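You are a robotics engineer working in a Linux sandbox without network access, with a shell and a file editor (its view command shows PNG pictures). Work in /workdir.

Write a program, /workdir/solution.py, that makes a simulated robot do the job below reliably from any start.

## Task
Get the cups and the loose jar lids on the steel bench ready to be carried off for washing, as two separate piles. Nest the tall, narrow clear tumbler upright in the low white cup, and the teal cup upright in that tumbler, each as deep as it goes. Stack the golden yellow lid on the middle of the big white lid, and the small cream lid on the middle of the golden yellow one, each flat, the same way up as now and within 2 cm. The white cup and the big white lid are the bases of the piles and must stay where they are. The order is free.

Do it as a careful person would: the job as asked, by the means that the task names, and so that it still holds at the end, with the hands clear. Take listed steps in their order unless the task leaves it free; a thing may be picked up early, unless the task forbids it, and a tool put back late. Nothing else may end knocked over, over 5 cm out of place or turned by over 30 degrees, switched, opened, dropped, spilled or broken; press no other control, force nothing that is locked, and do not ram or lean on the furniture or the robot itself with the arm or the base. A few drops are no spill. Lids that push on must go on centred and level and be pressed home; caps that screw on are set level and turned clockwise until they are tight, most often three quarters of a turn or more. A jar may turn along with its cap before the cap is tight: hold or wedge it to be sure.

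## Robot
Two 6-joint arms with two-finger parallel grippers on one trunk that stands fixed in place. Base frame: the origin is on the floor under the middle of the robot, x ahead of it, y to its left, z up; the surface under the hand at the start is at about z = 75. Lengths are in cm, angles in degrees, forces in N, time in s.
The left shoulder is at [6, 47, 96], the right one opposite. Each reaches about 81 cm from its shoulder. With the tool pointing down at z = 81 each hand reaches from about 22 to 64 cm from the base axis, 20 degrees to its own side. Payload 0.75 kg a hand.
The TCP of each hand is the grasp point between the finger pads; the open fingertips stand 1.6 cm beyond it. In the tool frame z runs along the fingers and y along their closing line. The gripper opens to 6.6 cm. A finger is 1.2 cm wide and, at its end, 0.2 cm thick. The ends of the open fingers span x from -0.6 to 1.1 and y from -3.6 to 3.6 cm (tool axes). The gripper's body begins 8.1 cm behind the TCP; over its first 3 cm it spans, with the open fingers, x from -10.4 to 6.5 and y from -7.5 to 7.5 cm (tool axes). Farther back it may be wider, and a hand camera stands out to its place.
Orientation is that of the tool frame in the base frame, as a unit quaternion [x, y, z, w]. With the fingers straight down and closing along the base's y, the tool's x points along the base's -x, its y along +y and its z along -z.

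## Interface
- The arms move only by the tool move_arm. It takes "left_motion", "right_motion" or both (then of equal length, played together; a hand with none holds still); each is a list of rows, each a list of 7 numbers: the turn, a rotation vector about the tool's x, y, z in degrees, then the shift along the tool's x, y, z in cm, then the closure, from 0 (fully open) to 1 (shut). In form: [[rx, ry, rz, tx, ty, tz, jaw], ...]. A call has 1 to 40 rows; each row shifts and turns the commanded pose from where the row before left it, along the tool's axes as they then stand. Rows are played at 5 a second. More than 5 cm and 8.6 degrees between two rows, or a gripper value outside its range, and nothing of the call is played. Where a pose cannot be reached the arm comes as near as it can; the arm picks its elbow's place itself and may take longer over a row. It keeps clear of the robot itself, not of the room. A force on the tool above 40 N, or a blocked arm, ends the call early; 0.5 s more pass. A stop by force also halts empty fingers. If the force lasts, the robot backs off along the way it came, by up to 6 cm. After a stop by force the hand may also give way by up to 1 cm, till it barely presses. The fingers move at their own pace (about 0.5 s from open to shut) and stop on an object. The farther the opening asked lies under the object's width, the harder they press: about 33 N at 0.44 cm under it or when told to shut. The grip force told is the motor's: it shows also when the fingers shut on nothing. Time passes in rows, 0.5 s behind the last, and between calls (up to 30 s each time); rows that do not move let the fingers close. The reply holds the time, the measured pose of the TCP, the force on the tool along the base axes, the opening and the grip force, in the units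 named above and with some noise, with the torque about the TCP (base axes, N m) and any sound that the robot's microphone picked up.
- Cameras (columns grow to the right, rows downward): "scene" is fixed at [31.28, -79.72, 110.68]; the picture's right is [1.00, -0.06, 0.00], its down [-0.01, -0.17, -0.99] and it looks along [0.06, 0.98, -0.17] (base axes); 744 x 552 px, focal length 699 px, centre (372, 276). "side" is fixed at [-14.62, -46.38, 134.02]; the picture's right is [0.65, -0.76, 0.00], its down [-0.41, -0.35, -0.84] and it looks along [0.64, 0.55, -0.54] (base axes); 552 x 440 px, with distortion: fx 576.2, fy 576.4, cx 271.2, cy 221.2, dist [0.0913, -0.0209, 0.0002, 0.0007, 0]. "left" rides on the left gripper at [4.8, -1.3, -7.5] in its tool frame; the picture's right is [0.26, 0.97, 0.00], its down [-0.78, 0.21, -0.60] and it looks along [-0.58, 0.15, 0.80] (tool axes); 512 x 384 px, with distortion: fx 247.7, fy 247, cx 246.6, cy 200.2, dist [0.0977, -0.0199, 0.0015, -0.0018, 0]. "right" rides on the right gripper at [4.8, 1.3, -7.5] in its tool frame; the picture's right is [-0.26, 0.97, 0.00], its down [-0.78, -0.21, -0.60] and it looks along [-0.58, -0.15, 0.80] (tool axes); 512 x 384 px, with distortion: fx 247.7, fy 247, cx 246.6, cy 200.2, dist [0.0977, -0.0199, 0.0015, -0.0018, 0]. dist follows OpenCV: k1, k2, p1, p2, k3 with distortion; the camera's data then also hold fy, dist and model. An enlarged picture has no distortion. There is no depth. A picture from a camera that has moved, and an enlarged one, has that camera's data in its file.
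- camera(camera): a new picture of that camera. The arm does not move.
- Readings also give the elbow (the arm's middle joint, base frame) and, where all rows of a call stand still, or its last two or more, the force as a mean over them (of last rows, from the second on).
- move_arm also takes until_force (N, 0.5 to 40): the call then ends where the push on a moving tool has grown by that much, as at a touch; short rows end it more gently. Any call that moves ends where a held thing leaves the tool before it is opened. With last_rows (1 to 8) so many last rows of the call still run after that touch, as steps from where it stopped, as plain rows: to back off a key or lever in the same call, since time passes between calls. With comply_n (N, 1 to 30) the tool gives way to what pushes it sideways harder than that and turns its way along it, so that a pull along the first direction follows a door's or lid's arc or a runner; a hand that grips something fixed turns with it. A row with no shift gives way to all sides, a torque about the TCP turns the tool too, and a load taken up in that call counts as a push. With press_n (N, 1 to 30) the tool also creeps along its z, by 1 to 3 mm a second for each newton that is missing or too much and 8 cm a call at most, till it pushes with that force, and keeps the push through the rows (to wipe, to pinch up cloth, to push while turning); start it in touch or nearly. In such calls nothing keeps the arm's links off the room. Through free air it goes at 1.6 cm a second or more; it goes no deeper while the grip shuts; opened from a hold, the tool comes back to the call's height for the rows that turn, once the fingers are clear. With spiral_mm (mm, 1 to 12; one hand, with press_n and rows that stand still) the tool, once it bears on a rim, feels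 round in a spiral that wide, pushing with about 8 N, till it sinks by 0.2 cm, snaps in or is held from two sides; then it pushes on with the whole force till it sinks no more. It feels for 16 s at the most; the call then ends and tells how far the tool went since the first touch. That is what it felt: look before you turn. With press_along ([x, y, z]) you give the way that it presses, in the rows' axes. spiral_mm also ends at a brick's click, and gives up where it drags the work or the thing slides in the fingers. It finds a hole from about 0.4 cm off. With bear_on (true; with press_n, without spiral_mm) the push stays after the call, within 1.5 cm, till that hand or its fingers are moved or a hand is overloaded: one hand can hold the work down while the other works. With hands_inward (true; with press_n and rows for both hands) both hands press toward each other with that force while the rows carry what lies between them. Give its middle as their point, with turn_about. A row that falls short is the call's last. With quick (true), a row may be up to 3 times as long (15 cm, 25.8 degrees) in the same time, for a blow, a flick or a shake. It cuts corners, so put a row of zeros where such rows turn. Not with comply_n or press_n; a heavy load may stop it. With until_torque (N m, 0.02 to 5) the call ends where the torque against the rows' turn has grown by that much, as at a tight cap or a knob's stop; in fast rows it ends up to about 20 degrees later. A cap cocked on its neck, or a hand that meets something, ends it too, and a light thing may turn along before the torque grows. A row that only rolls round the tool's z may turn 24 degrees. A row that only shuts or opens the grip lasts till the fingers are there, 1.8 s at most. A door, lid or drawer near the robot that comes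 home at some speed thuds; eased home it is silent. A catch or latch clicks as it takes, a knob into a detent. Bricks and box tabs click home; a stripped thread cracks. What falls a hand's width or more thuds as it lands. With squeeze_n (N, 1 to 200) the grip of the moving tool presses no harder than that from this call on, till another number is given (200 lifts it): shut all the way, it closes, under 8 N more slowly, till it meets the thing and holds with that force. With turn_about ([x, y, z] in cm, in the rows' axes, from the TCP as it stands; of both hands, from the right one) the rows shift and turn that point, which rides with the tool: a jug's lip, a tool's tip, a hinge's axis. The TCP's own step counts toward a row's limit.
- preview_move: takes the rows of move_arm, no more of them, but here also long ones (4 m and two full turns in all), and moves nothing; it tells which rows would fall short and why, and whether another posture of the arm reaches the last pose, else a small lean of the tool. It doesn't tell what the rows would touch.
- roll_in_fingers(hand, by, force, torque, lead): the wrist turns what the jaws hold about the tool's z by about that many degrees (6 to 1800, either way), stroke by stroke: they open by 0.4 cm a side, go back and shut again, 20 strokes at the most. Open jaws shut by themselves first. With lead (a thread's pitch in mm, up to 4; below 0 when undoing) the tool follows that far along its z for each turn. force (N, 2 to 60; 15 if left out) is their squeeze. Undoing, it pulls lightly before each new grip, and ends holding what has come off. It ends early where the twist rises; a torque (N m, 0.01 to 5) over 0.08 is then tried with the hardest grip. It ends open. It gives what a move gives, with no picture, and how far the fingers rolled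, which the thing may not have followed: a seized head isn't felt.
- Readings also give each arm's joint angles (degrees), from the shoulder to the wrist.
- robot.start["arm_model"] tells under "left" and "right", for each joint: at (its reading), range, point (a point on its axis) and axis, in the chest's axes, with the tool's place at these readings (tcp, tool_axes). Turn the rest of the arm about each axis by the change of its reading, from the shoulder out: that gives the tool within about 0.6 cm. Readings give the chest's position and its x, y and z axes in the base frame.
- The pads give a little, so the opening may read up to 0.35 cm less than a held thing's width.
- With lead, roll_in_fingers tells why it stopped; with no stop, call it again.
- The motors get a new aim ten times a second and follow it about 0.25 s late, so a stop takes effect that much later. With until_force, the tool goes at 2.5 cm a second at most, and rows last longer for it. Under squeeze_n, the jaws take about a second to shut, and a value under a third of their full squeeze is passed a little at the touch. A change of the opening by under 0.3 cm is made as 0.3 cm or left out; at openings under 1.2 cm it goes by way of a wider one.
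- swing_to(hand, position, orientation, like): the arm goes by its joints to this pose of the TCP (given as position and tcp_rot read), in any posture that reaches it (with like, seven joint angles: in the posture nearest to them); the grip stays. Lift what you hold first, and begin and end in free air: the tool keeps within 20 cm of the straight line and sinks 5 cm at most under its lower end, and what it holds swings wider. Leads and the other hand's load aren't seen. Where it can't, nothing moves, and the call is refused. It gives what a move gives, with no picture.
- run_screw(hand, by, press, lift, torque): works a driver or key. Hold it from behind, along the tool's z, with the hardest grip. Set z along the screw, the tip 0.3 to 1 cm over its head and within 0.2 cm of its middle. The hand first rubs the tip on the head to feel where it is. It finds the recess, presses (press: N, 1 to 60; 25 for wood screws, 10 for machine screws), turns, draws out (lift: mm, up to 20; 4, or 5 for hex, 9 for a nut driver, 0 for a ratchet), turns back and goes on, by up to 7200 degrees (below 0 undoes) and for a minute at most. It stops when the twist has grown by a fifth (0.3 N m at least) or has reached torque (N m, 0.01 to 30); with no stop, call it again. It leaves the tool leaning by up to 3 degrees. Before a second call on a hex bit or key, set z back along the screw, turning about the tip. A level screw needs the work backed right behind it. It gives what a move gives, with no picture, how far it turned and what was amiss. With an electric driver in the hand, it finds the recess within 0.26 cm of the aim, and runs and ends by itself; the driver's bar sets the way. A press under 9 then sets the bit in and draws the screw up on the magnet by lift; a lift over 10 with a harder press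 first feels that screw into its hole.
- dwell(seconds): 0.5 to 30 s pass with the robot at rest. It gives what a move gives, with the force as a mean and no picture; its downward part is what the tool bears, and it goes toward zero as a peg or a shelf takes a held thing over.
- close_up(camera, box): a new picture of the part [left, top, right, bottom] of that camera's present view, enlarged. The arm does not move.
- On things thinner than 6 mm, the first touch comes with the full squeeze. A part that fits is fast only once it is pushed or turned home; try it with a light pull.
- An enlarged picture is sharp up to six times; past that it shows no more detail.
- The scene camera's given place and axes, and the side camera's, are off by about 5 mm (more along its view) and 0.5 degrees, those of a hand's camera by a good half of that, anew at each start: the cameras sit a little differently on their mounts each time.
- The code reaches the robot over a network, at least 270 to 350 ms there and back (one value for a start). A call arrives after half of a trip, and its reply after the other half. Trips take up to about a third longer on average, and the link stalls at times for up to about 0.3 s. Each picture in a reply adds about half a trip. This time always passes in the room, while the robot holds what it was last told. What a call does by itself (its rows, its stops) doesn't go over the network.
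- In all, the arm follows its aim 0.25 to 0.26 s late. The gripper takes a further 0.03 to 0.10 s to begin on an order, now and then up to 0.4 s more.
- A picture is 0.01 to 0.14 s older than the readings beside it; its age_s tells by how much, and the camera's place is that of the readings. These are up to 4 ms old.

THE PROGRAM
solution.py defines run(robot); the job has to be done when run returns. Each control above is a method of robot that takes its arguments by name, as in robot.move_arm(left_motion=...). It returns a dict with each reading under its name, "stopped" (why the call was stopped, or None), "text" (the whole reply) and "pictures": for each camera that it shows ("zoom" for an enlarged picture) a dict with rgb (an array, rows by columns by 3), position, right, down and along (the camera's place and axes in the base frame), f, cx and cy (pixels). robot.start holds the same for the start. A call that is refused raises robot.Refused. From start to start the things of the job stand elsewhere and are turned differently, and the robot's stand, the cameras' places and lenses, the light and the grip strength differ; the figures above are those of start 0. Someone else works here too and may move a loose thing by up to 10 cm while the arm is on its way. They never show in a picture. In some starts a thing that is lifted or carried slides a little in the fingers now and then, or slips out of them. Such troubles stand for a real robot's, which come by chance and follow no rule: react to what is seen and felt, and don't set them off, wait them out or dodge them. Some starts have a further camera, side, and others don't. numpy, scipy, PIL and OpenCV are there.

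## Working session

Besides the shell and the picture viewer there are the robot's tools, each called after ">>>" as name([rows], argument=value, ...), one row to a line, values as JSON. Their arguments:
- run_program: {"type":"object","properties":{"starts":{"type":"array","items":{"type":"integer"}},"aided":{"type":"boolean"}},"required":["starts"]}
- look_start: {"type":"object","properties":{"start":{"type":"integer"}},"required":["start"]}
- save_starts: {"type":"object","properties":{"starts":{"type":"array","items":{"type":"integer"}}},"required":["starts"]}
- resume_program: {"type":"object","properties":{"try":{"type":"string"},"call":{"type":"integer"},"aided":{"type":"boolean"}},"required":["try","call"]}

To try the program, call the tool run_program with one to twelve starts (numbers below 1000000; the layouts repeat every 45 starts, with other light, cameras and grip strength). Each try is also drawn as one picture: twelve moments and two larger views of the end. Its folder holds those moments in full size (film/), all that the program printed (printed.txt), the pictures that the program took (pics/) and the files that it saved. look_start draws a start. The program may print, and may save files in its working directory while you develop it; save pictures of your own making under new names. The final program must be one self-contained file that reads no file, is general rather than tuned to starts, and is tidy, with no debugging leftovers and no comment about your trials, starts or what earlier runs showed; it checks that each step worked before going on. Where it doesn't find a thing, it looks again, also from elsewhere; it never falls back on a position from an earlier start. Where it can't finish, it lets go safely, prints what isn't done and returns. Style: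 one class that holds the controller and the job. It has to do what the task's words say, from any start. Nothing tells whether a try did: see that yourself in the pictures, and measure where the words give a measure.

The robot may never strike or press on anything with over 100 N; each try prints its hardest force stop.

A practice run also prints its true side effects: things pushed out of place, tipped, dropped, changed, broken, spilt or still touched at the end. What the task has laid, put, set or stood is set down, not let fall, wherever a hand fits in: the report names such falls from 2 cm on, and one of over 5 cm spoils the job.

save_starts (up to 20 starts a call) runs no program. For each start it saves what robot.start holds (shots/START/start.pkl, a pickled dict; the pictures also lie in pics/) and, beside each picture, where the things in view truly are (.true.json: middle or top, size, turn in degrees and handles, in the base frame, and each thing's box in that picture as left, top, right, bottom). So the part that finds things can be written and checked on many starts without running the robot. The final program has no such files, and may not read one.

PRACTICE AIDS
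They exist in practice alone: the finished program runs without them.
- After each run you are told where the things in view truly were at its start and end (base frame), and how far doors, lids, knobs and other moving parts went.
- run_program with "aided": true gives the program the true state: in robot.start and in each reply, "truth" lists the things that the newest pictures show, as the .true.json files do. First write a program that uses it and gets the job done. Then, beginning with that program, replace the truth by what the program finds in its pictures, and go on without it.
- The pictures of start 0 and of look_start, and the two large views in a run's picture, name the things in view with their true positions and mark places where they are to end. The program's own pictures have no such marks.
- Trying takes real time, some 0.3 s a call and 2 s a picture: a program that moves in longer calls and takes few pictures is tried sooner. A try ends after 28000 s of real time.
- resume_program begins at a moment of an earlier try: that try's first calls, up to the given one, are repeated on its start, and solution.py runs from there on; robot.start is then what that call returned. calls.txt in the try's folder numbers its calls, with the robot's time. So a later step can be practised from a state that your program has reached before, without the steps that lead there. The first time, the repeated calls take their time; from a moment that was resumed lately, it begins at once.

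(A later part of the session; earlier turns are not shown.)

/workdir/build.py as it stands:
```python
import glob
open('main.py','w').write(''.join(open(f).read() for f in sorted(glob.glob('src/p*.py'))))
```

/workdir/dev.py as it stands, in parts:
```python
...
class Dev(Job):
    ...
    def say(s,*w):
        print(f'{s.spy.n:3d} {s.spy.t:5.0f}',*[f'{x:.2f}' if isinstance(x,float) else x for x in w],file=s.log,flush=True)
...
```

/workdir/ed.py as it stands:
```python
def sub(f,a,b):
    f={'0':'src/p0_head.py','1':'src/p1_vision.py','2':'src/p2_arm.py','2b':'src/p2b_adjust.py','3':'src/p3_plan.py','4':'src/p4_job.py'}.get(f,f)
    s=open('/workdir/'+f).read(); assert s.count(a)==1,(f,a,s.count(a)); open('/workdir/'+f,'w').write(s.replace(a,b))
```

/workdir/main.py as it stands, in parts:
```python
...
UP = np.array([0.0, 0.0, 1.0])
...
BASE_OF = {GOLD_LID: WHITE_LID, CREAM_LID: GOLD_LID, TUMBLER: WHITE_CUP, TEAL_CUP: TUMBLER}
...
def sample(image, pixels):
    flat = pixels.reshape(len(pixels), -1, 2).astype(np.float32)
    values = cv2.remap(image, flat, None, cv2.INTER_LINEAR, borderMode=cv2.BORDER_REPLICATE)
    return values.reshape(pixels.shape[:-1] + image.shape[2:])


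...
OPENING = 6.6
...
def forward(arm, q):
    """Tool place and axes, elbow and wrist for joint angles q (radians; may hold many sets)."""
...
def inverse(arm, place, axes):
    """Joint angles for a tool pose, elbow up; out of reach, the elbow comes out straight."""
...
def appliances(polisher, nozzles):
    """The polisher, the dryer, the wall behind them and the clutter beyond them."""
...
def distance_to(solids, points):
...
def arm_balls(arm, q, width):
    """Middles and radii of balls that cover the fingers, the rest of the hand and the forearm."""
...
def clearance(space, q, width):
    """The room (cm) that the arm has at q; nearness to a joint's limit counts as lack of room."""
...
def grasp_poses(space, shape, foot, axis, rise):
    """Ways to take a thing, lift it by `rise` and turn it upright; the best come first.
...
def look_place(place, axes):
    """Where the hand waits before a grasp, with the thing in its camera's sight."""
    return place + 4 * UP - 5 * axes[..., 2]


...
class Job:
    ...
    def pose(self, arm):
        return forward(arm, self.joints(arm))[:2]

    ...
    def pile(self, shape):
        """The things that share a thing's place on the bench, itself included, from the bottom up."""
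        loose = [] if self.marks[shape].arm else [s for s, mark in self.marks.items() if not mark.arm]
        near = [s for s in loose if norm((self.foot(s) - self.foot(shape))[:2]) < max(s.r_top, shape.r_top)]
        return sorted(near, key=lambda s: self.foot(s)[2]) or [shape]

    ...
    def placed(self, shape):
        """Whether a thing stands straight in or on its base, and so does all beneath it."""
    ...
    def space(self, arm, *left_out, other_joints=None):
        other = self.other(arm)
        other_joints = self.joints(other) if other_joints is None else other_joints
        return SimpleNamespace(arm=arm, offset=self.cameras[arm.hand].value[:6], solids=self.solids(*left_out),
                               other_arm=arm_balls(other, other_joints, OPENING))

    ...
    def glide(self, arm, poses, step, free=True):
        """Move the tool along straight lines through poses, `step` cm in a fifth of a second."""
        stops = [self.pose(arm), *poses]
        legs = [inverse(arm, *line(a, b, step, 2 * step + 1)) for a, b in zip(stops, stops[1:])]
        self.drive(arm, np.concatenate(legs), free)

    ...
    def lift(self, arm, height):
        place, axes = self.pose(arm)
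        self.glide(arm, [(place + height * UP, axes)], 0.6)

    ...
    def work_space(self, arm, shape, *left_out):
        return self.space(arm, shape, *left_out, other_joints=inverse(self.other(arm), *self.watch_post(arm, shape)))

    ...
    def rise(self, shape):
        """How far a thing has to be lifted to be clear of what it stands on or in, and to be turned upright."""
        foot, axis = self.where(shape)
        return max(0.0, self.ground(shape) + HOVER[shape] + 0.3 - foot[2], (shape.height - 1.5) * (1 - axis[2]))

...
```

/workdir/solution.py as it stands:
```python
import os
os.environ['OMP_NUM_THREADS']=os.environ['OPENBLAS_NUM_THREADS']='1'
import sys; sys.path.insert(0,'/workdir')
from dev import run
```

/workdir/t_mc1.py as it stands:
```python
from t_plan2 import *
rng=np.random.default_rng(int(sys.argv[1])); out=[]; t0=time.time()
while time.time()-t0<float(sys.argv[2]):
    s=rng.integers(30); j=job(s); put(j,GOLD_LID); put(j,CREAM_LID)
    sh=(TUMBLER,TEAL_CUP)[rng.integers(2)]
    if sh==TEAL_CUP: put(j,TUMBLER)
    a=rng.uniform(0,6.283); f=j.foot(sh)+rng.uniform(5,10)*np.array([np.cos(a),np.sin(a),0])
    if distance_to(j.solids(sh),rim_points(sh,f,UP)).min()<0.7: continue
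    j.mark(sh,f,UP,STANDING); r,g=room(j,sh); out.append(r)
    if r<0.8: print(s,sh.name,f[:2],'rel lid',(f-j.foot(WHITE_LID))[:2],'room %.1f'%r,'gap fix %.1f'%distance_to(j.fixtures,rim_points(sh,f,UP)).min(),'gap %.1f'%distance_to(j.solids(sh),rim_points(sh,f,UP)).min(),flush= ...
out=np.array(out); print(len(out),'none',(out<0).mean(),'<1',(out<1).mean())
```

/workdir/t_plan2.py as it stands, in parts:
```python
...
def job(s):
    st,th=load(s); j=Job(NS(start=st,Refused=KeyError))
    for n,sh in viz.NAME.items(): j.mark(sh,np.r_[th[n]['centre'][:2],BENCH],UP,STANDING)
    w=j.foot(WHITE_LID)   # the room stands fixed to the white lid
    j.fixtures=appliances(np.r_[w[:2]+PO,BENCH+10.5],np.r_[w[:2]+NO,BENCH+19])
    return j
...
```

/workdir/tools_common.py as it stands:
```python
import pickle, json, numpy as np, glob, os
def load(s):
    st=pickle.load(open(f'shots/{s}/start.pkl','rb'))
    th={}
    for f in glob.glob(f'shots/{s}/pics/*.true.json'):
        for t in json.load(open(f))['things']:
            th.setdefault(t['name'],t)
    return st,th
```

```bash
cd /workdir && sed -n 108,126p runs/018_start100/calls.txt | cut -c1-260; cat t_plan2.py; ls runs/018_start100/pics | sed -n 60,100p | tr '\n' ' '; grep -h fixtures runs/01[0-8]*/log.txt | awk '{$1="";$2="";print}' | cut -c1-110 | head -70
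```

```text
108 216.6 s camera
109 217.0 s camera
110 217.5 s close_up
111 221.6 s move_arm
112 226.3 s move_arm
113 226.6 s close_up
114 227.0 s close_up
115 227.5 s close_up
116 227.9 s close_up
117 231.8 s move_arm
118 233.4 s move_arm
119 233.7 s close_up
120 234.1 s close_up
121 234.6 s close_up
122 235.0 s close_up
123 238.6 s move_arm
124 241.0 s move_arm
125 242.0 s swing_to
126 242.3 s close_up
import os
os.environ['OMP_NUM_THREADS']=os.environ['OPENBLAS_NUM_THREADS']='1'
import sys,time,numpy as np,viz
from types import SimpleNamespace as NS
from main import *
from tools_common import load
np.set_printoptions(precision=1,suppress=True,linewidth=200)
def job(s):
    st,th=load(s); j=Job(NS(start=st,Refused=KeyError))
    for n,sh in viz.NAME.items(): j.mark(sh,np.r_[th[n]['centre'][:2],BENCH],UP,STANDING)
    w=j.foot(WHITE_LID)   # the room stands fixed to the white lid
    j.fixtures=appliances(np.r_[w[:2]+PO,BENCH+10.5],np.r_[w[:2]+NO,BENCH+19])
    return j
PO,NO=np.array([26.,17]),np.array([25,-44.5])
def put(j,sh): j.mark(sh,j.goal(sh),UP,LAID)
def room(j,sh):
    g=j.choose_grasp(sh); return g.room,g
050_side.png 054_zoom.json 054_zoom.png 055_zoom.json 055_zoom.png 056_zoom.json 056_zoom.png 057_zoom.json 057_zoom.png 060_zoom.json 060_zoom.png 061_zoom.json 061_zoom.png 062_zoom.json 062_zoom.png 063_zoom.json 063_zoom.png 068_zoom.json 068_zoom.png 069_zoom.json 069_zoom.png 070_zoom.json 070_zoom.png 071_zoom.json 071_zoom.png 074_zoom.json 074_zoom.png 075_zoom.json 075_zoom.png 077_zoom.json 077_zoom.png 078_zoom.json 078_zoom.png 085_zoom.json 085_zoom.png 086_zoom.json 086_zoom.png 088_zoom.json 088_zoom.png 089_zoom.json 089_zoom.png   fixtures [62.8 18.7 85. ] [ 62.5 -44. 94.5] [[63.0, 19.0, 85.0], [53.5, -42.0, 87.5]] cpu 65.78
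  fixtures [63.3 14.7 85. ] [ 61.5 -45. 94.5] [[63.0, 14.0, 85.0], None] cpu 68.85
  fixtures [67.8 19.7 85. ] [ 66.5 -42. 94.5] [[68.0, 19.0, 85.0], [58.5, -42.0, 87.5]] cpu 66.98
  fixtures [63.3 19.7 85. ] [ 63.5 -41. 94.5] [[63.0, 19.0, 85.0], [53.5, -42.0, 87.5]] cpu 68.59
  fixtures [62.8 24.2 85. ] [ 61. -36.5 94.5] [[63.0, 24.0, 85.0], [53.5, -37.0, 87.5]] cpu 67.14
  fixtures [62.8 14.2 85. ] [ 61.5 -46. 94.5] [[63.0, 14.0, 85.0], [53.5, -47.0, 87.5]] cpu 68.42
  fixtures [63.3 13.7 85. ] [ 61.5 -47. 94.5] [[63.0, 14.0, 85.0], None] cpu 67.26
  fixtures [63.3 14.2 85. ] [ 61. -47. 94.5] [[63.0, 14.0, 85.0], None] cpu 64.61
  fixtures [58.3 18.7 85. ] [ 56.5 -41.5 94.5] [[58.0, 19.0, 85.0], [48.5, -42.0, 87.5]] cpu 67.62
  fixtures [62.8 18.7 85. ] [ 61. -42.5 94.5] [[63.0, 19.0, 85.0], [53.5, -42.0, 87.5]] cpu 64.39
  fixtures [62.8 23.7 85. ] [ 63. -39.5 94.5] [[63.0, 24.0, 85.0], [53.5, -37.0, 87.5]] cpu 66.51
  fixtures [57.8 13.7 85. ] [ 56. -46.5 94.5] [[58.0, 14.0, 85.0], [48.5, -47.0, 87.5]] cpu 70.84
  fixtures [62.3 19.2 85. ] [ 62.5 -42. 94.5] [[63.0, 19.0, 85.0], [53.5, -42.0, 87.5]] cpu 70.08
  fixtures [62.8 24.2 85. ] [ 62.5 -37.5 94.5] [[63.0, 24.0, 85.0], [53.5, -37.0, 87.5]] cpu 66.54
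  fixtures [57.8 19.2 85. ] [ 57. -41.5 94.5] [[58.0, 19.0, 85.0], [48.5, -42.0, 87.5]] cpu 73.70
  fixtures [57.8 19.7 85. ] [ 56. -41. 94.5] [[58.0, 19.0, 85.0], [48.5, -42.0, 87.5]] cpu 74.26
  fixtures [57.3 19.2 85. ] [ 58. -42.5 94.5] [[58.0, 19.0, 85.0], [48.5, -42.0, 87.5]] cpu 73.11
  fixtures [63.3 19.7 85. ] [ 62.5 -43.5 94.5] [[63.0, 19.0, 85.0], [53.5, -42.0, 87.5]] cpu 69.65
  fixtures [62.8 19.2 85. ] [ 61.5 -42. 94.5] [[63.0, 19.0, 85.0], [53.5, -42.0, 87.5]] cpu 70.42
  fixtures [62.8 18.7 85. ] [ 61. -43. 94.5] [[63.0, 19.0, 85.0], [53.5, -42.0, 87.5]] cpu 70.25
  fixtures [62.8 23.7 85. ] [ 63. -40. 94.5] [[63.0, 24.0, 85.0], [53.5, -37.0, 87.5]] cpu 60.22
  fixtures [62.8 19.2 85. ] [ 62. -42. 94.5] [[63.0, 19.0, 85.0], [53.5, -42.0, 87.5]] cpu 54.31
  fixtures [58.8 19.2 85. ] [ 57.5 -41. 94.5] [[58.0, 19.0, 85.0], [48.5, -42.0, 87.5]] cpu 59.40
  fixtures [62.8 24.2 85. ] [ 61.5 -37.5 94.5] [[63.0, 24.0, 85.0], [53.5, -37.0, 87.5]] cpu 61.15
  fixtures [63.3 13.7 85. ] [ 62. -48. 94.5] [[63.0, 14.0, 85.0], None] cpu 57.81
  fixtures [57.3 19.2 85. ] [ 56.5 -42.5 94.5] [[58.0, 19.0, 85.0], [48.5, -42.0, 87.5]] cpu 56.95
  fixtures [62.8 18.7 85. ] [ 63. -43.5 94.5] [[63.0, 19.0, 85.0], [53.5, -42.0, 87.5]] cpu 55.73
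  fixtures [58.3 18.7 85. ] [ 56.5 -42. 94.5] [[58.0, 19.0, 85.0], [48.5, -42.0, 87.5]] cpu 57.27
  fixtures [62.8 23.7 85. ] [ 62.5 -39. 94.5] [[63.0, 24.0, 85.0], [53.5, -37.0, 87.5]] cpu 57.13
  fixtures [62.8 19.2 85. ] [ 61. -42.5 94.5] [[63.0, 19.0, 85.0], [53.5, -42.0, 87.5]] cpu 57.49
  fixtures [57.3 19.2 85. ] [ 56.5 -42.5 94.5] [[58.0, 19.0, 85.0], [48.5, -42.0, 87.5]] cpu 58.94
  fixtures [62.8 18.7 85. ] [ 63.5 -44.5 94.5] [[63.0, 19.0, 85.0], [53.5, -42.0, 87.5]] cpu 61.64
  fixtures [63.3 23.7 85. ] [ 61.5 -38.5 94.5] [[63.0, 24.0, 85.0], [53.5, -37.0, 87.5]] cpu 62.03
  fixtures [62.8 18.7 85. ] [ 63. -45. 94.5] [[63.0, 19.0, 85.0], [53.5, -42.0, 87.5]] cpu 61.71
  fixtures [58.3 19.2 85. ] [ 57. -41.5 94.5] [[58.0, 19.0, 85.0], [48.5, -42.0, 87.5]] cpu 75.31
  fixtures [62.8 24.2 85. ] [ 62.5 -37.5 94.5] [[63.0, 24.0, 85.0], [53.5, -37.0, 87.5]] cpu 73.71
  fixtures [63.3 13.7 85. ] [ 62. -47. 94.5] [[63.0, 14.0, 85.0], None] cpu 72.83
  fixtures [57.8 19.2 85. ] [ 56. -42. 94.5] [[58.0, 19.0, 85.0], [48.5, -42.0, 87.5]] cpu 75.75
  fixtures [58.8 18.7 85. ] [ 56.5 -42.5 94.5] [[58.0, 19.0, 85.0], [48.5, -42.0, 87.5]] cpu 76.37
  fixtures [57.3 19.2 85. ] [ 56.5 -42.5 94.5] [[58.0, 19.0, 85.0], [48.5, -42.0, 87.5]] cpu 71.44
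  fixtures [58.3 19.2 85. ] [ 57. -42. 94.5] [[58.0, 19.0, 85.0], [48.5, -42.0, 87.5]] cpu 72.91
  fixtures [63.3 23.7 85. ] [ 63. -38.5 94.5] [[63.0, 24.0, 85.0], [53.5, -37.0, 87.5]] cpu 65.09
  fixtures [62.8 18.7 85. ] [ 63.5 -44. 94.5] [[63.0, 19.0, 85.0], [53.5, -42.0, 87.5]] cpu 65.97
  fixtures [63.8 14.7 85. ] [ 61.5 -46. 94.5] [[63.0, 14.0, 85.0], None] cpu 60.89
  fixtures [67.8 19.7 85. ] [ 68.5 -43. 94.5] [[68.0, 19.0, 85.0], None] cpu 59.84
  fixtures [62.8 19.7 85. ] [ 64.5 -42. 94.5] [[63.0, 19.0, 85.0], [53.5, -42.0, 87.5]] cpu 62.04
  fixtures [62.8 24.7 85. ] [ 63. -38. 94.5] [[63.0, 24.0, 85.0], [53.5, -37.0, 87.5]] cpu 54.49
  fixtures [62.8 24.2 85. ] [ 62. -37.5 94.5] [[63.0, 24.0, 85.0], [53.5, -37.0, 87.5]] cpu 63.51
  fixtures [58.3 19.2 85. ] [ 57. -41.5 94.5] [[58.0, 19.0, 85.0], [48.5, -42.0, 87.5]] cpu 62.83
  fixtures [62.8 14.2 85. ] [ 61.5 -46.5 94.5] [[63.0, 14.0, 85.0], [53.5, -47.0, 87.5]] cpu 69.05
```

```bash
cd /workdir && python3 - <<'E'
import json,glob
t=json.load(open(sorted(glob.glob('shots/0/*.true.json')+glob.glob('shots/0/pics/*.true.json'))[0]))
for x in (t if isinstance(t,list) else t.get('things',t)): print(x)
E
ls runs/018_start100/film; ls runs/018_start100/pics | sed -n 100,140p | tr '\n' ' '
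```

```text
{'name': 'tooth glass', 'centre': [50.1, -22.7, 80.3], 'size': [7.2, 6.8, 10.5], 'yaw': -96.0, 'tilt': 0, 'foot_top_z': [75.0, 85.5], 'box': [32, 137, 75, 150]}
{'name': 'weighing cup', 'centre': [36.0, -15.4, 78.0], 'size': [9.0, 8.6, 6.0], 'yaw': 20.0, 'tilt': 0, 'foot_top_z': [75.0, 81.0], 'box': [45, 51, 132, 126]}
{'name': 'rinsing cup', 'centre': [58.1, -7.3, 79.3], 'size': [6.6, 6.3, 8.5], 'yaw': 14.0, 'tilt': 0, 'foot_top_z': [75.0, 83.5], 'box': [128, 194, 169, 244]}
{'name': 'day cream lid', 'centre': [44.0, 0.0, 75.6], 'size': [5.6, 5.6, 1.3], 'yaw': 90.0, 'tilt': 0, 'foot_top_z': [75.0, 76.3], 'box': [182, 139, 214, 170]}
{'name': 'night cream lid', 'centre': [32.0, 2.0, 75.6], 'size': [8.2, 8.2, 1.3], 'yaw': 90.0, 'tilt': 0, 'foot_top_z': [75.0, 76.3], 'box': [193, 58, 246, 117]}
{'name': 'eye balm lid', 'centre': [40.0, 10.0, 75.6], 'size': [5.4, 5.4, 1.3], 'yaw': 90.0, 'tilt': 0, 'foot_top_z': [75.0, 76.3], 'box': [241, 132, 271, 163]}
{'name': 'shoe polisher switch', 'centre': [48.5, 23.0, 85.0], 'handles': [[48.3, 23.0, 85.0]], 'moves': 'slides', 'axis': [0.0, -1.0, 0.0], 'now': 0.0, 'shut_open': [0.0, 2.2], 'box': [311, 226, 319, 233]}
{'name': 'polishing brush', 'centre': [58.0, 4.3, 87.0], 'moves': 'turns', 'axis': [0.0, -1.0, 0.0], 'pivot': [58.0, 9.0, 87.0], 'now': -0.0, 'shut_open': [0.0, 360.0], 'box': [162, 211, 233, 303]}
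{'name': 'shoe dryer', 'centre': [48.5, -42.0, 87.5], 'size': [28.0, 37.0, 25.0], 'yaw': -90.0, 'tilt': 0, 'foot_top_z': [75.0, 100.0], 'box': [-38, -5, 34, 267]}
{'name': 'shoe polisher', 'centre': [58.0, 19.0, 85.0], 'size': [20.0, 18.0, 20.0], 'yaw': -90.0, 'tilt': 0, 'foot_top_z': [75.0, 95.0], 'box': [226, 195, 339, 342]}
00_0s.png
01_17s.png
02_67s.png
03_84s.png
04_103s.png
05_121s.png
06_146s.png
07_174s.png
08_216s.png
09_245s.png
10_313s.png
11_352s.png
089_zoom.png 093_zoom.json 093_zoom.png 094_zoom.json 094_zoom.png 095_zoom.json 095_zoom.png 096_zoom.json 096_zoom.png 102_zoom.json 102_zoom.png 103_zoom.json 103_zoom.png 104_zoom.json 104_zoom.png 105_zoom.json 105_zoom.png 110_zoom.json 110_zoom.png 111_zoom.json 111_zoom.png 112_zoom.json 112_zoom.png 113_zoom.json 113_zoom.png 123_scene.json 123_scene.png 124_right.json 124_right.png 125_left.json 125_left.png 126_side.json 126_side.png 127_zoom.json 127_zoom.png 129_right.json 129_right.png 130_left.json 130_left.png 131_zoom.json 131_zoom.png 
```

View /workdir/start0/pics/000_side.png

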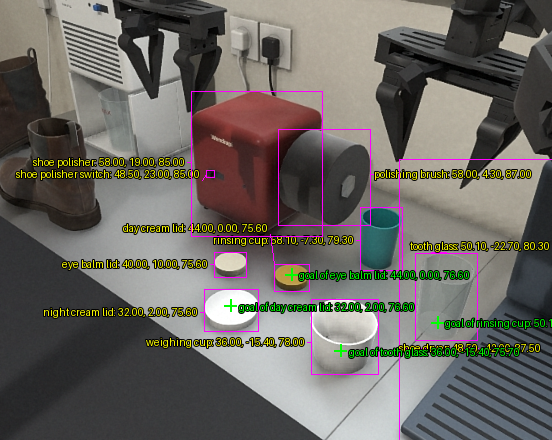

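View /workdir/start0/pics/000_scene.png

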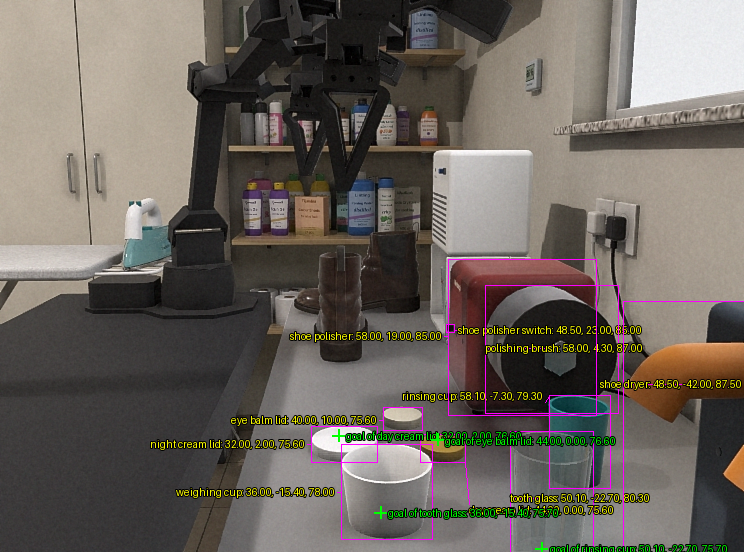

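```bash
cd /workdir && cat > t_near.py <<'E'
from t_plan2 import *
import json,glob
j=job(10)
arm=j.arms['right']; cam=j.cameras['right']
true=appliances(np.array([63,19,85.]),np.array([62,-42,94.5]))[5:7]
est=appliances(np.array([63,19,85.]),np.array([63.5,-44,94.5]))[5:7]
for f in sorted(glob.glob('runs/018_start100/pics/1[0-9][0-9]_*.json')):
    d=json.load(open(f))
    eye=np.array(d['position']); 
    if eye[0]<35 or eye[1]>0 or eye[1]<-60: continue
    ax=np.array([d['right'],d['down'],d['along']])
    A=ax.T@cam.given.axes; q=inverse(arm,eye-A@cam.given.eye,A)
    m,r=arm_balls(arm,q,6.6)
    for nm,s in (('true',true),('est',est)):
        dd=np.array([distance_to([x],m)-r for x in s]); k=dd.argmin(1)
        print(f[-13:],nm,forward(arm,q)[0],dd.min(1),k,m[k[0]],m[k[1]],len(m))
E
python3 t_near.py; grep -E "^(right|left)| right \[| left \[" runs/018_start100/log.txt | tail -3
```

```text
103_zoom.json true [ 62.  -12.4  87.3] [12.1  8.1] [25 20] [ 59.7 -19.5  94.8] [ 61.8 -18.8  95.7] 42
103_zoom.json est [ 62.  -12.4  87.3] [14.1 10.5] [25 20] [ 59.7 -19.5  94.8] [ 61.8 -18.8  95.7] 42
105_zoom.json true [ 44.  -42.2 125.8] [16.9 18.8] [34 35] [ 51.6 -51.1 118.1] [ 54.  -49.2 118.9] 42
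105_zoom.json est [ 44.  -42.2 125.8] [17.3 19.6] [34 35] [ 51.6 -51.1 118.1] [ 54.  -49.2 118.9] 42
111_zoom.json true [ 61.6 -12.8  85.9] [11.7  7.9] [25 20] [ 59.4 -19.9  93.5] [ 61.5 -19.1  94.4] 42
111_zoom.json est [ 61.6 -12.8  85.9] [13.7 10.3] [25 20] [ 59.4 -19.9  93.5] [ 61.5 -19.1  94.4] 42
113_zoom.json true [ 44.  -42.2 125.8] [16.9 18.8] [34 35] [ 51.6 -51.1 118.1] [ 54.  -49.2 118.9] 42
113_zoom.json est [ 44.  -42.2 125.8] [17.3 19.6] [34 35] [ 51.6 -51.1 118.1] [ 54.  -49.2 118.9] 42
126_side.json true [ 44.  -42.2 125.8] [16.9 18.8] [34 35] [ 51.6 -51.1 118.1] [ 54.  -49.2 118.9] 42
126_side.json est [ 44.  -42.2 125.8] [17.3 19.6] [34 35] [ 51.6 -51.1 118.1] [ 54.  -49.2 118.9] 42
131_zoom.json true [ 44.  -42.2 125.8] [16.9 18.8] [34 35] [ 51.6 -51.1 118.1] [ 54.  -49.2 118.9] 42
131_zoom.json est [ 44.  -42.2 125.8] [17.3 19.6] [34 35] [ 51.6 -51.1 118.1] [ 54.  -49.2 118.9] 42
135_zoom.json true [ 50.1 -23.3  86.4] [1.3 0.5] [34 35] [ 61.6 -29.2  91.7] [ 62.7 -26.2  91.8] 42
135_zoom.json est [ 50.1 -23.3  86.4] [3.3 2.7] [34 34] [ 61.6 -29.2  91.7] [ 61.6 -29.2  91.7] 42
137_zoom.json true [ 44.  -42.2 125.8] [16.9 18.8] [34 35] [ 51.6 -51.1 118.1] [ 54.  -49.2 118.9] 42
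137_zoom.json est [ 44.  -42.2 125.8] [17.3 19.6] [34 35] [ 51.6 -51.1 118.1] [ 54.  -49.2 118.9] 42
142_zoom.json true [ 51.2 -23.5  78. ] [ 1.3 -0.6] [37 35] [ 54.  -29.   98.1] [ 63.8 -26.4  83.5] 42
142_zoom.json est [ 51.2 -23.5  78. ] [3.8 1.4] [37 34] [ 54.  -29.   98.1] [ 62.8 -29.4  83.4] 42
144_zoom.json true [ 44.  -42.2 125.8] [16.9 18.8] [34 35] [ 51.6 -51.1 118.1] [ 54.  -49.2 118.9] 42
144_zoom.json est [ 44.  -42.2 125.8] [17.3 19.6] [34 35] [ 51.6 -51.1 118.1] [ 54.  -49.2 118.9] 42
50_right.json true [ 53.3 -24.   86.3] [ 0.2 -2.2] [20 34] [ 55.9 -31.5  93.2] [ 64.9 -29.8  91.5] 42
50_right.json est [ 53.3 -24.   86.3] [ 2.6 -0.7] [20 34] [ 55.9 -31.5  93.2] [ 64.9 -29.8  91.5] 42
152_zoom.json true [ 44.  -42.2 125.8] [16.9 18.8] [34 35] [ 51.6 -51.1 118.1] [ 54.  -49.2 118.9] 42
152_zoom.json est [ 44.  -42.2 125.8] [17.3 19.6] [34 35] [ 51.6 -51.1 118.1] [ 54.  -49.2 118.9] 42
54_right.json true [ 53.3 -24.   86.3] [ 0.2 -2.3] [20 34] [ 55.9 -31.5  93.2] [ 65.  -29.8  91.5] 42
54_right.json est [ 53.3 -24.   86.3] [ 2.6 -0.7] [20 34] [ 55.9 -31.5  93.2] [ 65.  -29.8  91.5] 42
156_side.json true [ 44.  -42.2 125.8] [16.9 18.8] [34 35] [ 51.6 -51.1 118.1] [ 54.  -49.2 118.9] 42
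156_side.json est [ 44.  -42.2 125.8] [17.3 19.6] [34 35] [ 51.6 -51.1 118.1] [ 54.  -49.2 118.9] 42
160_zoom.json true [ 50.2 -20.8  86.9] [3.7 1.7] [20 34] [ 54.4 -28.4  92.9] [ 62.7 -24.3  92.1] 42
160_zoom.json est [ 50.2 -20.8  86.9] [6.1 4.2] [20 34] [ 54.4 -28.4  92.9] [ 62.7 -24.3  92.1] 42
162_zoom.json true [ 44.  -42.2 125.8] [16.9 18.8] [34 35] [ 51.6 -51.1 118.1] [ 54.  -49.2 118.9] 42
162_zoom.json est [ 44.  -42.2 125.8] [17.3 19.6] [34 35] [ 51.6 -51.1 118.1] [ 54.  -49.2 118.9] 42
165_zoom.json true [ 51.4 -20.1  78.9] [3.8 1.8] [37 34] [ 54.2 -26.3  98.4] [ 63.9 -23.6  84.3] 42
165_zoom.json est [ 51.4 -20.1  78.9] [6.2 4.2] [37 34] [ 54.2 -26.3  98.4] [ 63.9 -23.6  84.3] 42
167_zoom.json true [ 44.  -42.2 125.8] [16.9 18.8] [34 35] [ 51.6 -51.1 118.1] [ 54.  -49.2 118.9] 42
167_zoom.json est [ 44.  -42.2 125.8] [17.3 19.6] [34 35] [ 51.6 -51.1 118.1] [ 54.  -49.2 118.9] 42
175_zoom.json true [ 46.7 -19.2  85. ] [13.6 17.7] [12  0] [ 45.4 -24.5  87.6] [ 48.5 -22.6  84.5] 42
175_zoom.json est [ 46.7 -19.2  85. ] [16.  19.8] [12  0] [ 45.4 -24.5  87.6] [ 48.5 -22.6  84.5] 42
177_zoom.json true [ 44.  -42.2 125.8] [16.9 18.8] [34 35] [ 51.6 -51.1 118.1] [ 54.  -49.2 118.9] 42
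177_zoom.json est [ 44.  -42.2 125.8] [17.3 19.6] [34 35] [ 51.6 -51.1 118.1] [ 54.  -49.2 118.9] 42
183_zoom.json true [ 44.  -42.2 125.8] [16.9 18.8] [34 35] [ 51.6 -51.1 118.1] [ 54.  -49.2 118.9] 42
183_zoom.json est [ 44.  -42.2 125.8] [17.3 19.6] [34 35] [ 51.6 -51.1 118.1] [ 54.  -49.2 118.9] 42
190_zoom.json true [ 44.  -42.2 125.8] [16.9 18.8] [34 35] [ 51.6 -51.1 118.1] [ 54.  -49.2 118.9] 42
190_zoom.json est [ 44.  -42.2 125.8] [17.3 19.6] [34 35] [ 51.6 -51.1 118.1] [ 54.  -49.2 118.9] 42
197_zoom.json true [ 44.  -42.2 125.8] [16.9 18.8] [34 35] [ 51.6 -51.1 118.1] [ 54.  -49.2 118.9] 42
197_zoom.json est [ 44.  -42.2 125.8] [17.3 19.6] [34 35] [ 51.6 -51.1 118.1] [ 54.  -49.2 118.9] 42
172   347  travel left [ 28.    22.33 107.  ] 6.00
177   350 right [-0.82 -0.28  0.24  0.94  1.58 -0.9 ] [ 0.24  0.1  -0.24] [-0.11  0.04  0.02]
177   350 left [-1.13 -0.19  0.47  1.71 -1.34 -1.38] [-0.22 -0.51  0.04] [ 0.12  0.16 -0.05]
```

View /workdir/runs/018_start100/film/08_216s.png

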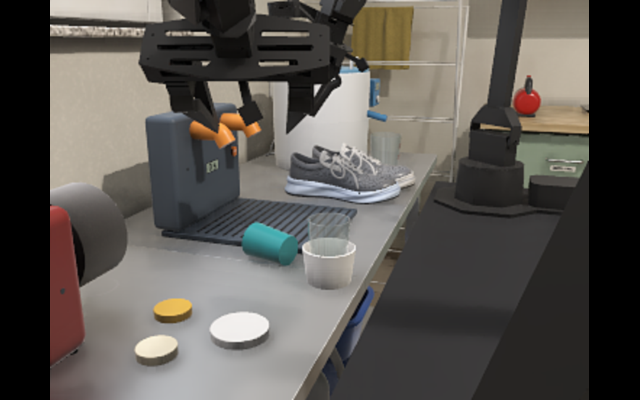

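```bash
cd /workdir && cp -r src src_v4 && python3 - <<'E'
from ed import sub
sub('3',"""(nozzles, (0, 0, 0.5), (5.5, 8.5, 3.8), None),
             (nozzles, (7.4, 0, -6.5), (3.7, 14, 12.5), None)""","""(nozzles, (0, 0, 0.5), (6.2, 10, 4), None),
             (nozzles, (7.4, 0, -6.5), (4.5, 15.7, 12.5), None)""")
sub('4','''        place, axes = self.pose(arm)
        self.lift(arm, 3)
        arm.closure = 0.0
        self.glide(arm, [(look_place(place, axes), axes)], 1.5)
''','''        (place, axes), space = self.pose(arm), self.space(arm, *self.marks)
        ends = np.array([look_place(place, axes), place + 8 * UP, place + 3 * UP])
        room = np.minimum(clearance(space, inverse(arm, ends, axes), OPENING), 1.5)
        self.lift(arm, 3)
        arm.closure = 0.0
        self.glide(arm, [(ends[room.argmax()], axes)], 1.5)
''')
E
python3 build.py && (timeout 400 python3 t_mc1.py 1 300 > view/mcA.txt 2>&1 & timeout 400 python3 t_mc1.py 2 300 > view/mcB.txt 2>&1; wait); cat view/mcA.txt view/mcB.txt | cut -c1-150
```

```text
7 clear tumbler [ 67.4 -14.9] rel lid [ 30.4 -21.9] room 0.7 gap fix 2.9 gap 2.9
28 teal cup [69.  -5.4] rel lid [32.  -7.4] room 0.0 gap fix 0.8 gap 0.8
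7 teal cup [68.1 -1.2] rel lid [31.1 -8.2] room -5.3 gap fix 1.6 gap 1.6
7 teal cup [67.  -2.1] rel lid [30.  -9.1] room -0.8 gap fix 2.5 gap 2.5
539 none 0.0037105751391465678 <1 0.0074211502782931356
536 none 0.0 <1 0.0
```

```bash
cd /workdir && cat > final.py <<'E'
"""Build the finished file from src/, without the logging lines."""
import ast, glob, re, sys, collections
text=''.join(open(f).read() for f in sorted(glob.glob('src/p*.py')))
lines=[l for l in text.split('\n') if not l.rstrip().endswith('#dbg') and not l.lstrip().startswith('self.say(')]
out='\n'.join(lines)
tree=ast.parse(out)
assert 'say(' not in out and 'dbg' not in out
names=collections.Counter(re.findall(r'[A-Za-z_]\w*',out))
for n in ast.walk(tree):
    if isinstance(n,(ast.FunctionDef,ast.ClassDef)):
        if names[n.name]<2 and n.name!='__init__': print('unused',n.name)
    if isinstance(n,ast.FunctionDef):
        st={x.id for x in ast.walk(n) if isinstance(x,ast.Name) and isinstance(x.ctx,ast.Store)}|{a.arg for a in n.args.args}
        ld={x.id for x in ast.walk(n) if isinstance(x,ast.Name) and isinstance(x.ctx,ast.Load)}
        for v in st-ld-{'_','self'}: print('unused local',n.name,v)
for k,c in names.items():
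    if c==1 and k.isupper() and len(k)>3: print('once',k)
for i,l in enumerate(lines,1):
    if len(l)>120: print('long',i,len(l),l.strip()[:60])
open(sys.argv[1] if len(sys.argv)>1 else 'solution.py','w').write(out)
print(len(lines),'lines')
E
python3 final.py view/final.py
```

```text
once INTER_AREA
once INTER_LINEAR
once BORDER_REPLICATE
once COLOR_RGB2HSV
long 351 124 r, g, b = np.log((sample(view.image, inside[usable]).mean(1)
long 543 124 value -= doubt * np.linalg.solve(slopes @ slopes.T + np.eye(
long 555 121 HOVER = {GOLD_LID: 1.5, CREAM_LID: 1.5, TUMBLER: 2.8, TEAL_C
long 1202 122 for grasp in grasp_poses(self.work_space(arm, shape, *self.p
long 1413 121 ready = (shape for shape, base in BASE_OF.items() if self.fi
1469 lines
```

```bash
cd /workdir && python3 - <<'E'
from ed import sub
sub('1','''    r, g, b = np.log((sample(view.image, inside[usable]).mean(1) + 4) / (sample(view.image, outside[usable]).mean(1) + 4)).T
''','''    own, ground = (sample(view.image, spots[usable]).mean(1) + 4 for spots in (inside, outside))
    r, g, b = np.log(own / ground).T
''')
sub('2b','''        value -= doubt * np.linalg.solve(slopes @ slopes.T + np.eye(len(value)), slopes @ miss[0] + (value - guess) / doubt)
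''','''        pull = slopes @ miss[0] + (value - guess) / doubt
        value -= doubt * np.linalg.solve(slopes @ slopes.T + np.eye(len(value)), pull)
''')
sub('3','''   # of a carried thing, which may slide, over others''','''   # of a load, which may slide, over other things''')
sub('4','''            for grasp in grasp_poses(self.work_space(arm, shape, *self.pile(shape)), shape, foot, axis, self.rise(shape)):
''','''            space = self.work_space(arm, shape, *self.pile(shape))
            for grasp in grasp_poses(space, shape, foot, axis, self.rise(shape)):
''')
sub('4','''        ready = (shape for shape, base in BASE_OF.items() if self.fixtures and shape in self.marks and self.placed(base))
''','''        ready = (s for s, base in BASE_OF.items() if self.fixtures and s in self.marks and self.placed(base))
''')
E
python3 build.py && python3 final.py solution.py && cp solution.py old/final_a.py && python3 -c "import solution"
```

```text
once INTER_AREA
once INTER_LINEAR
once BORDER_REPLICATE
once COLOR_RGB2HSV
1472 lines
```

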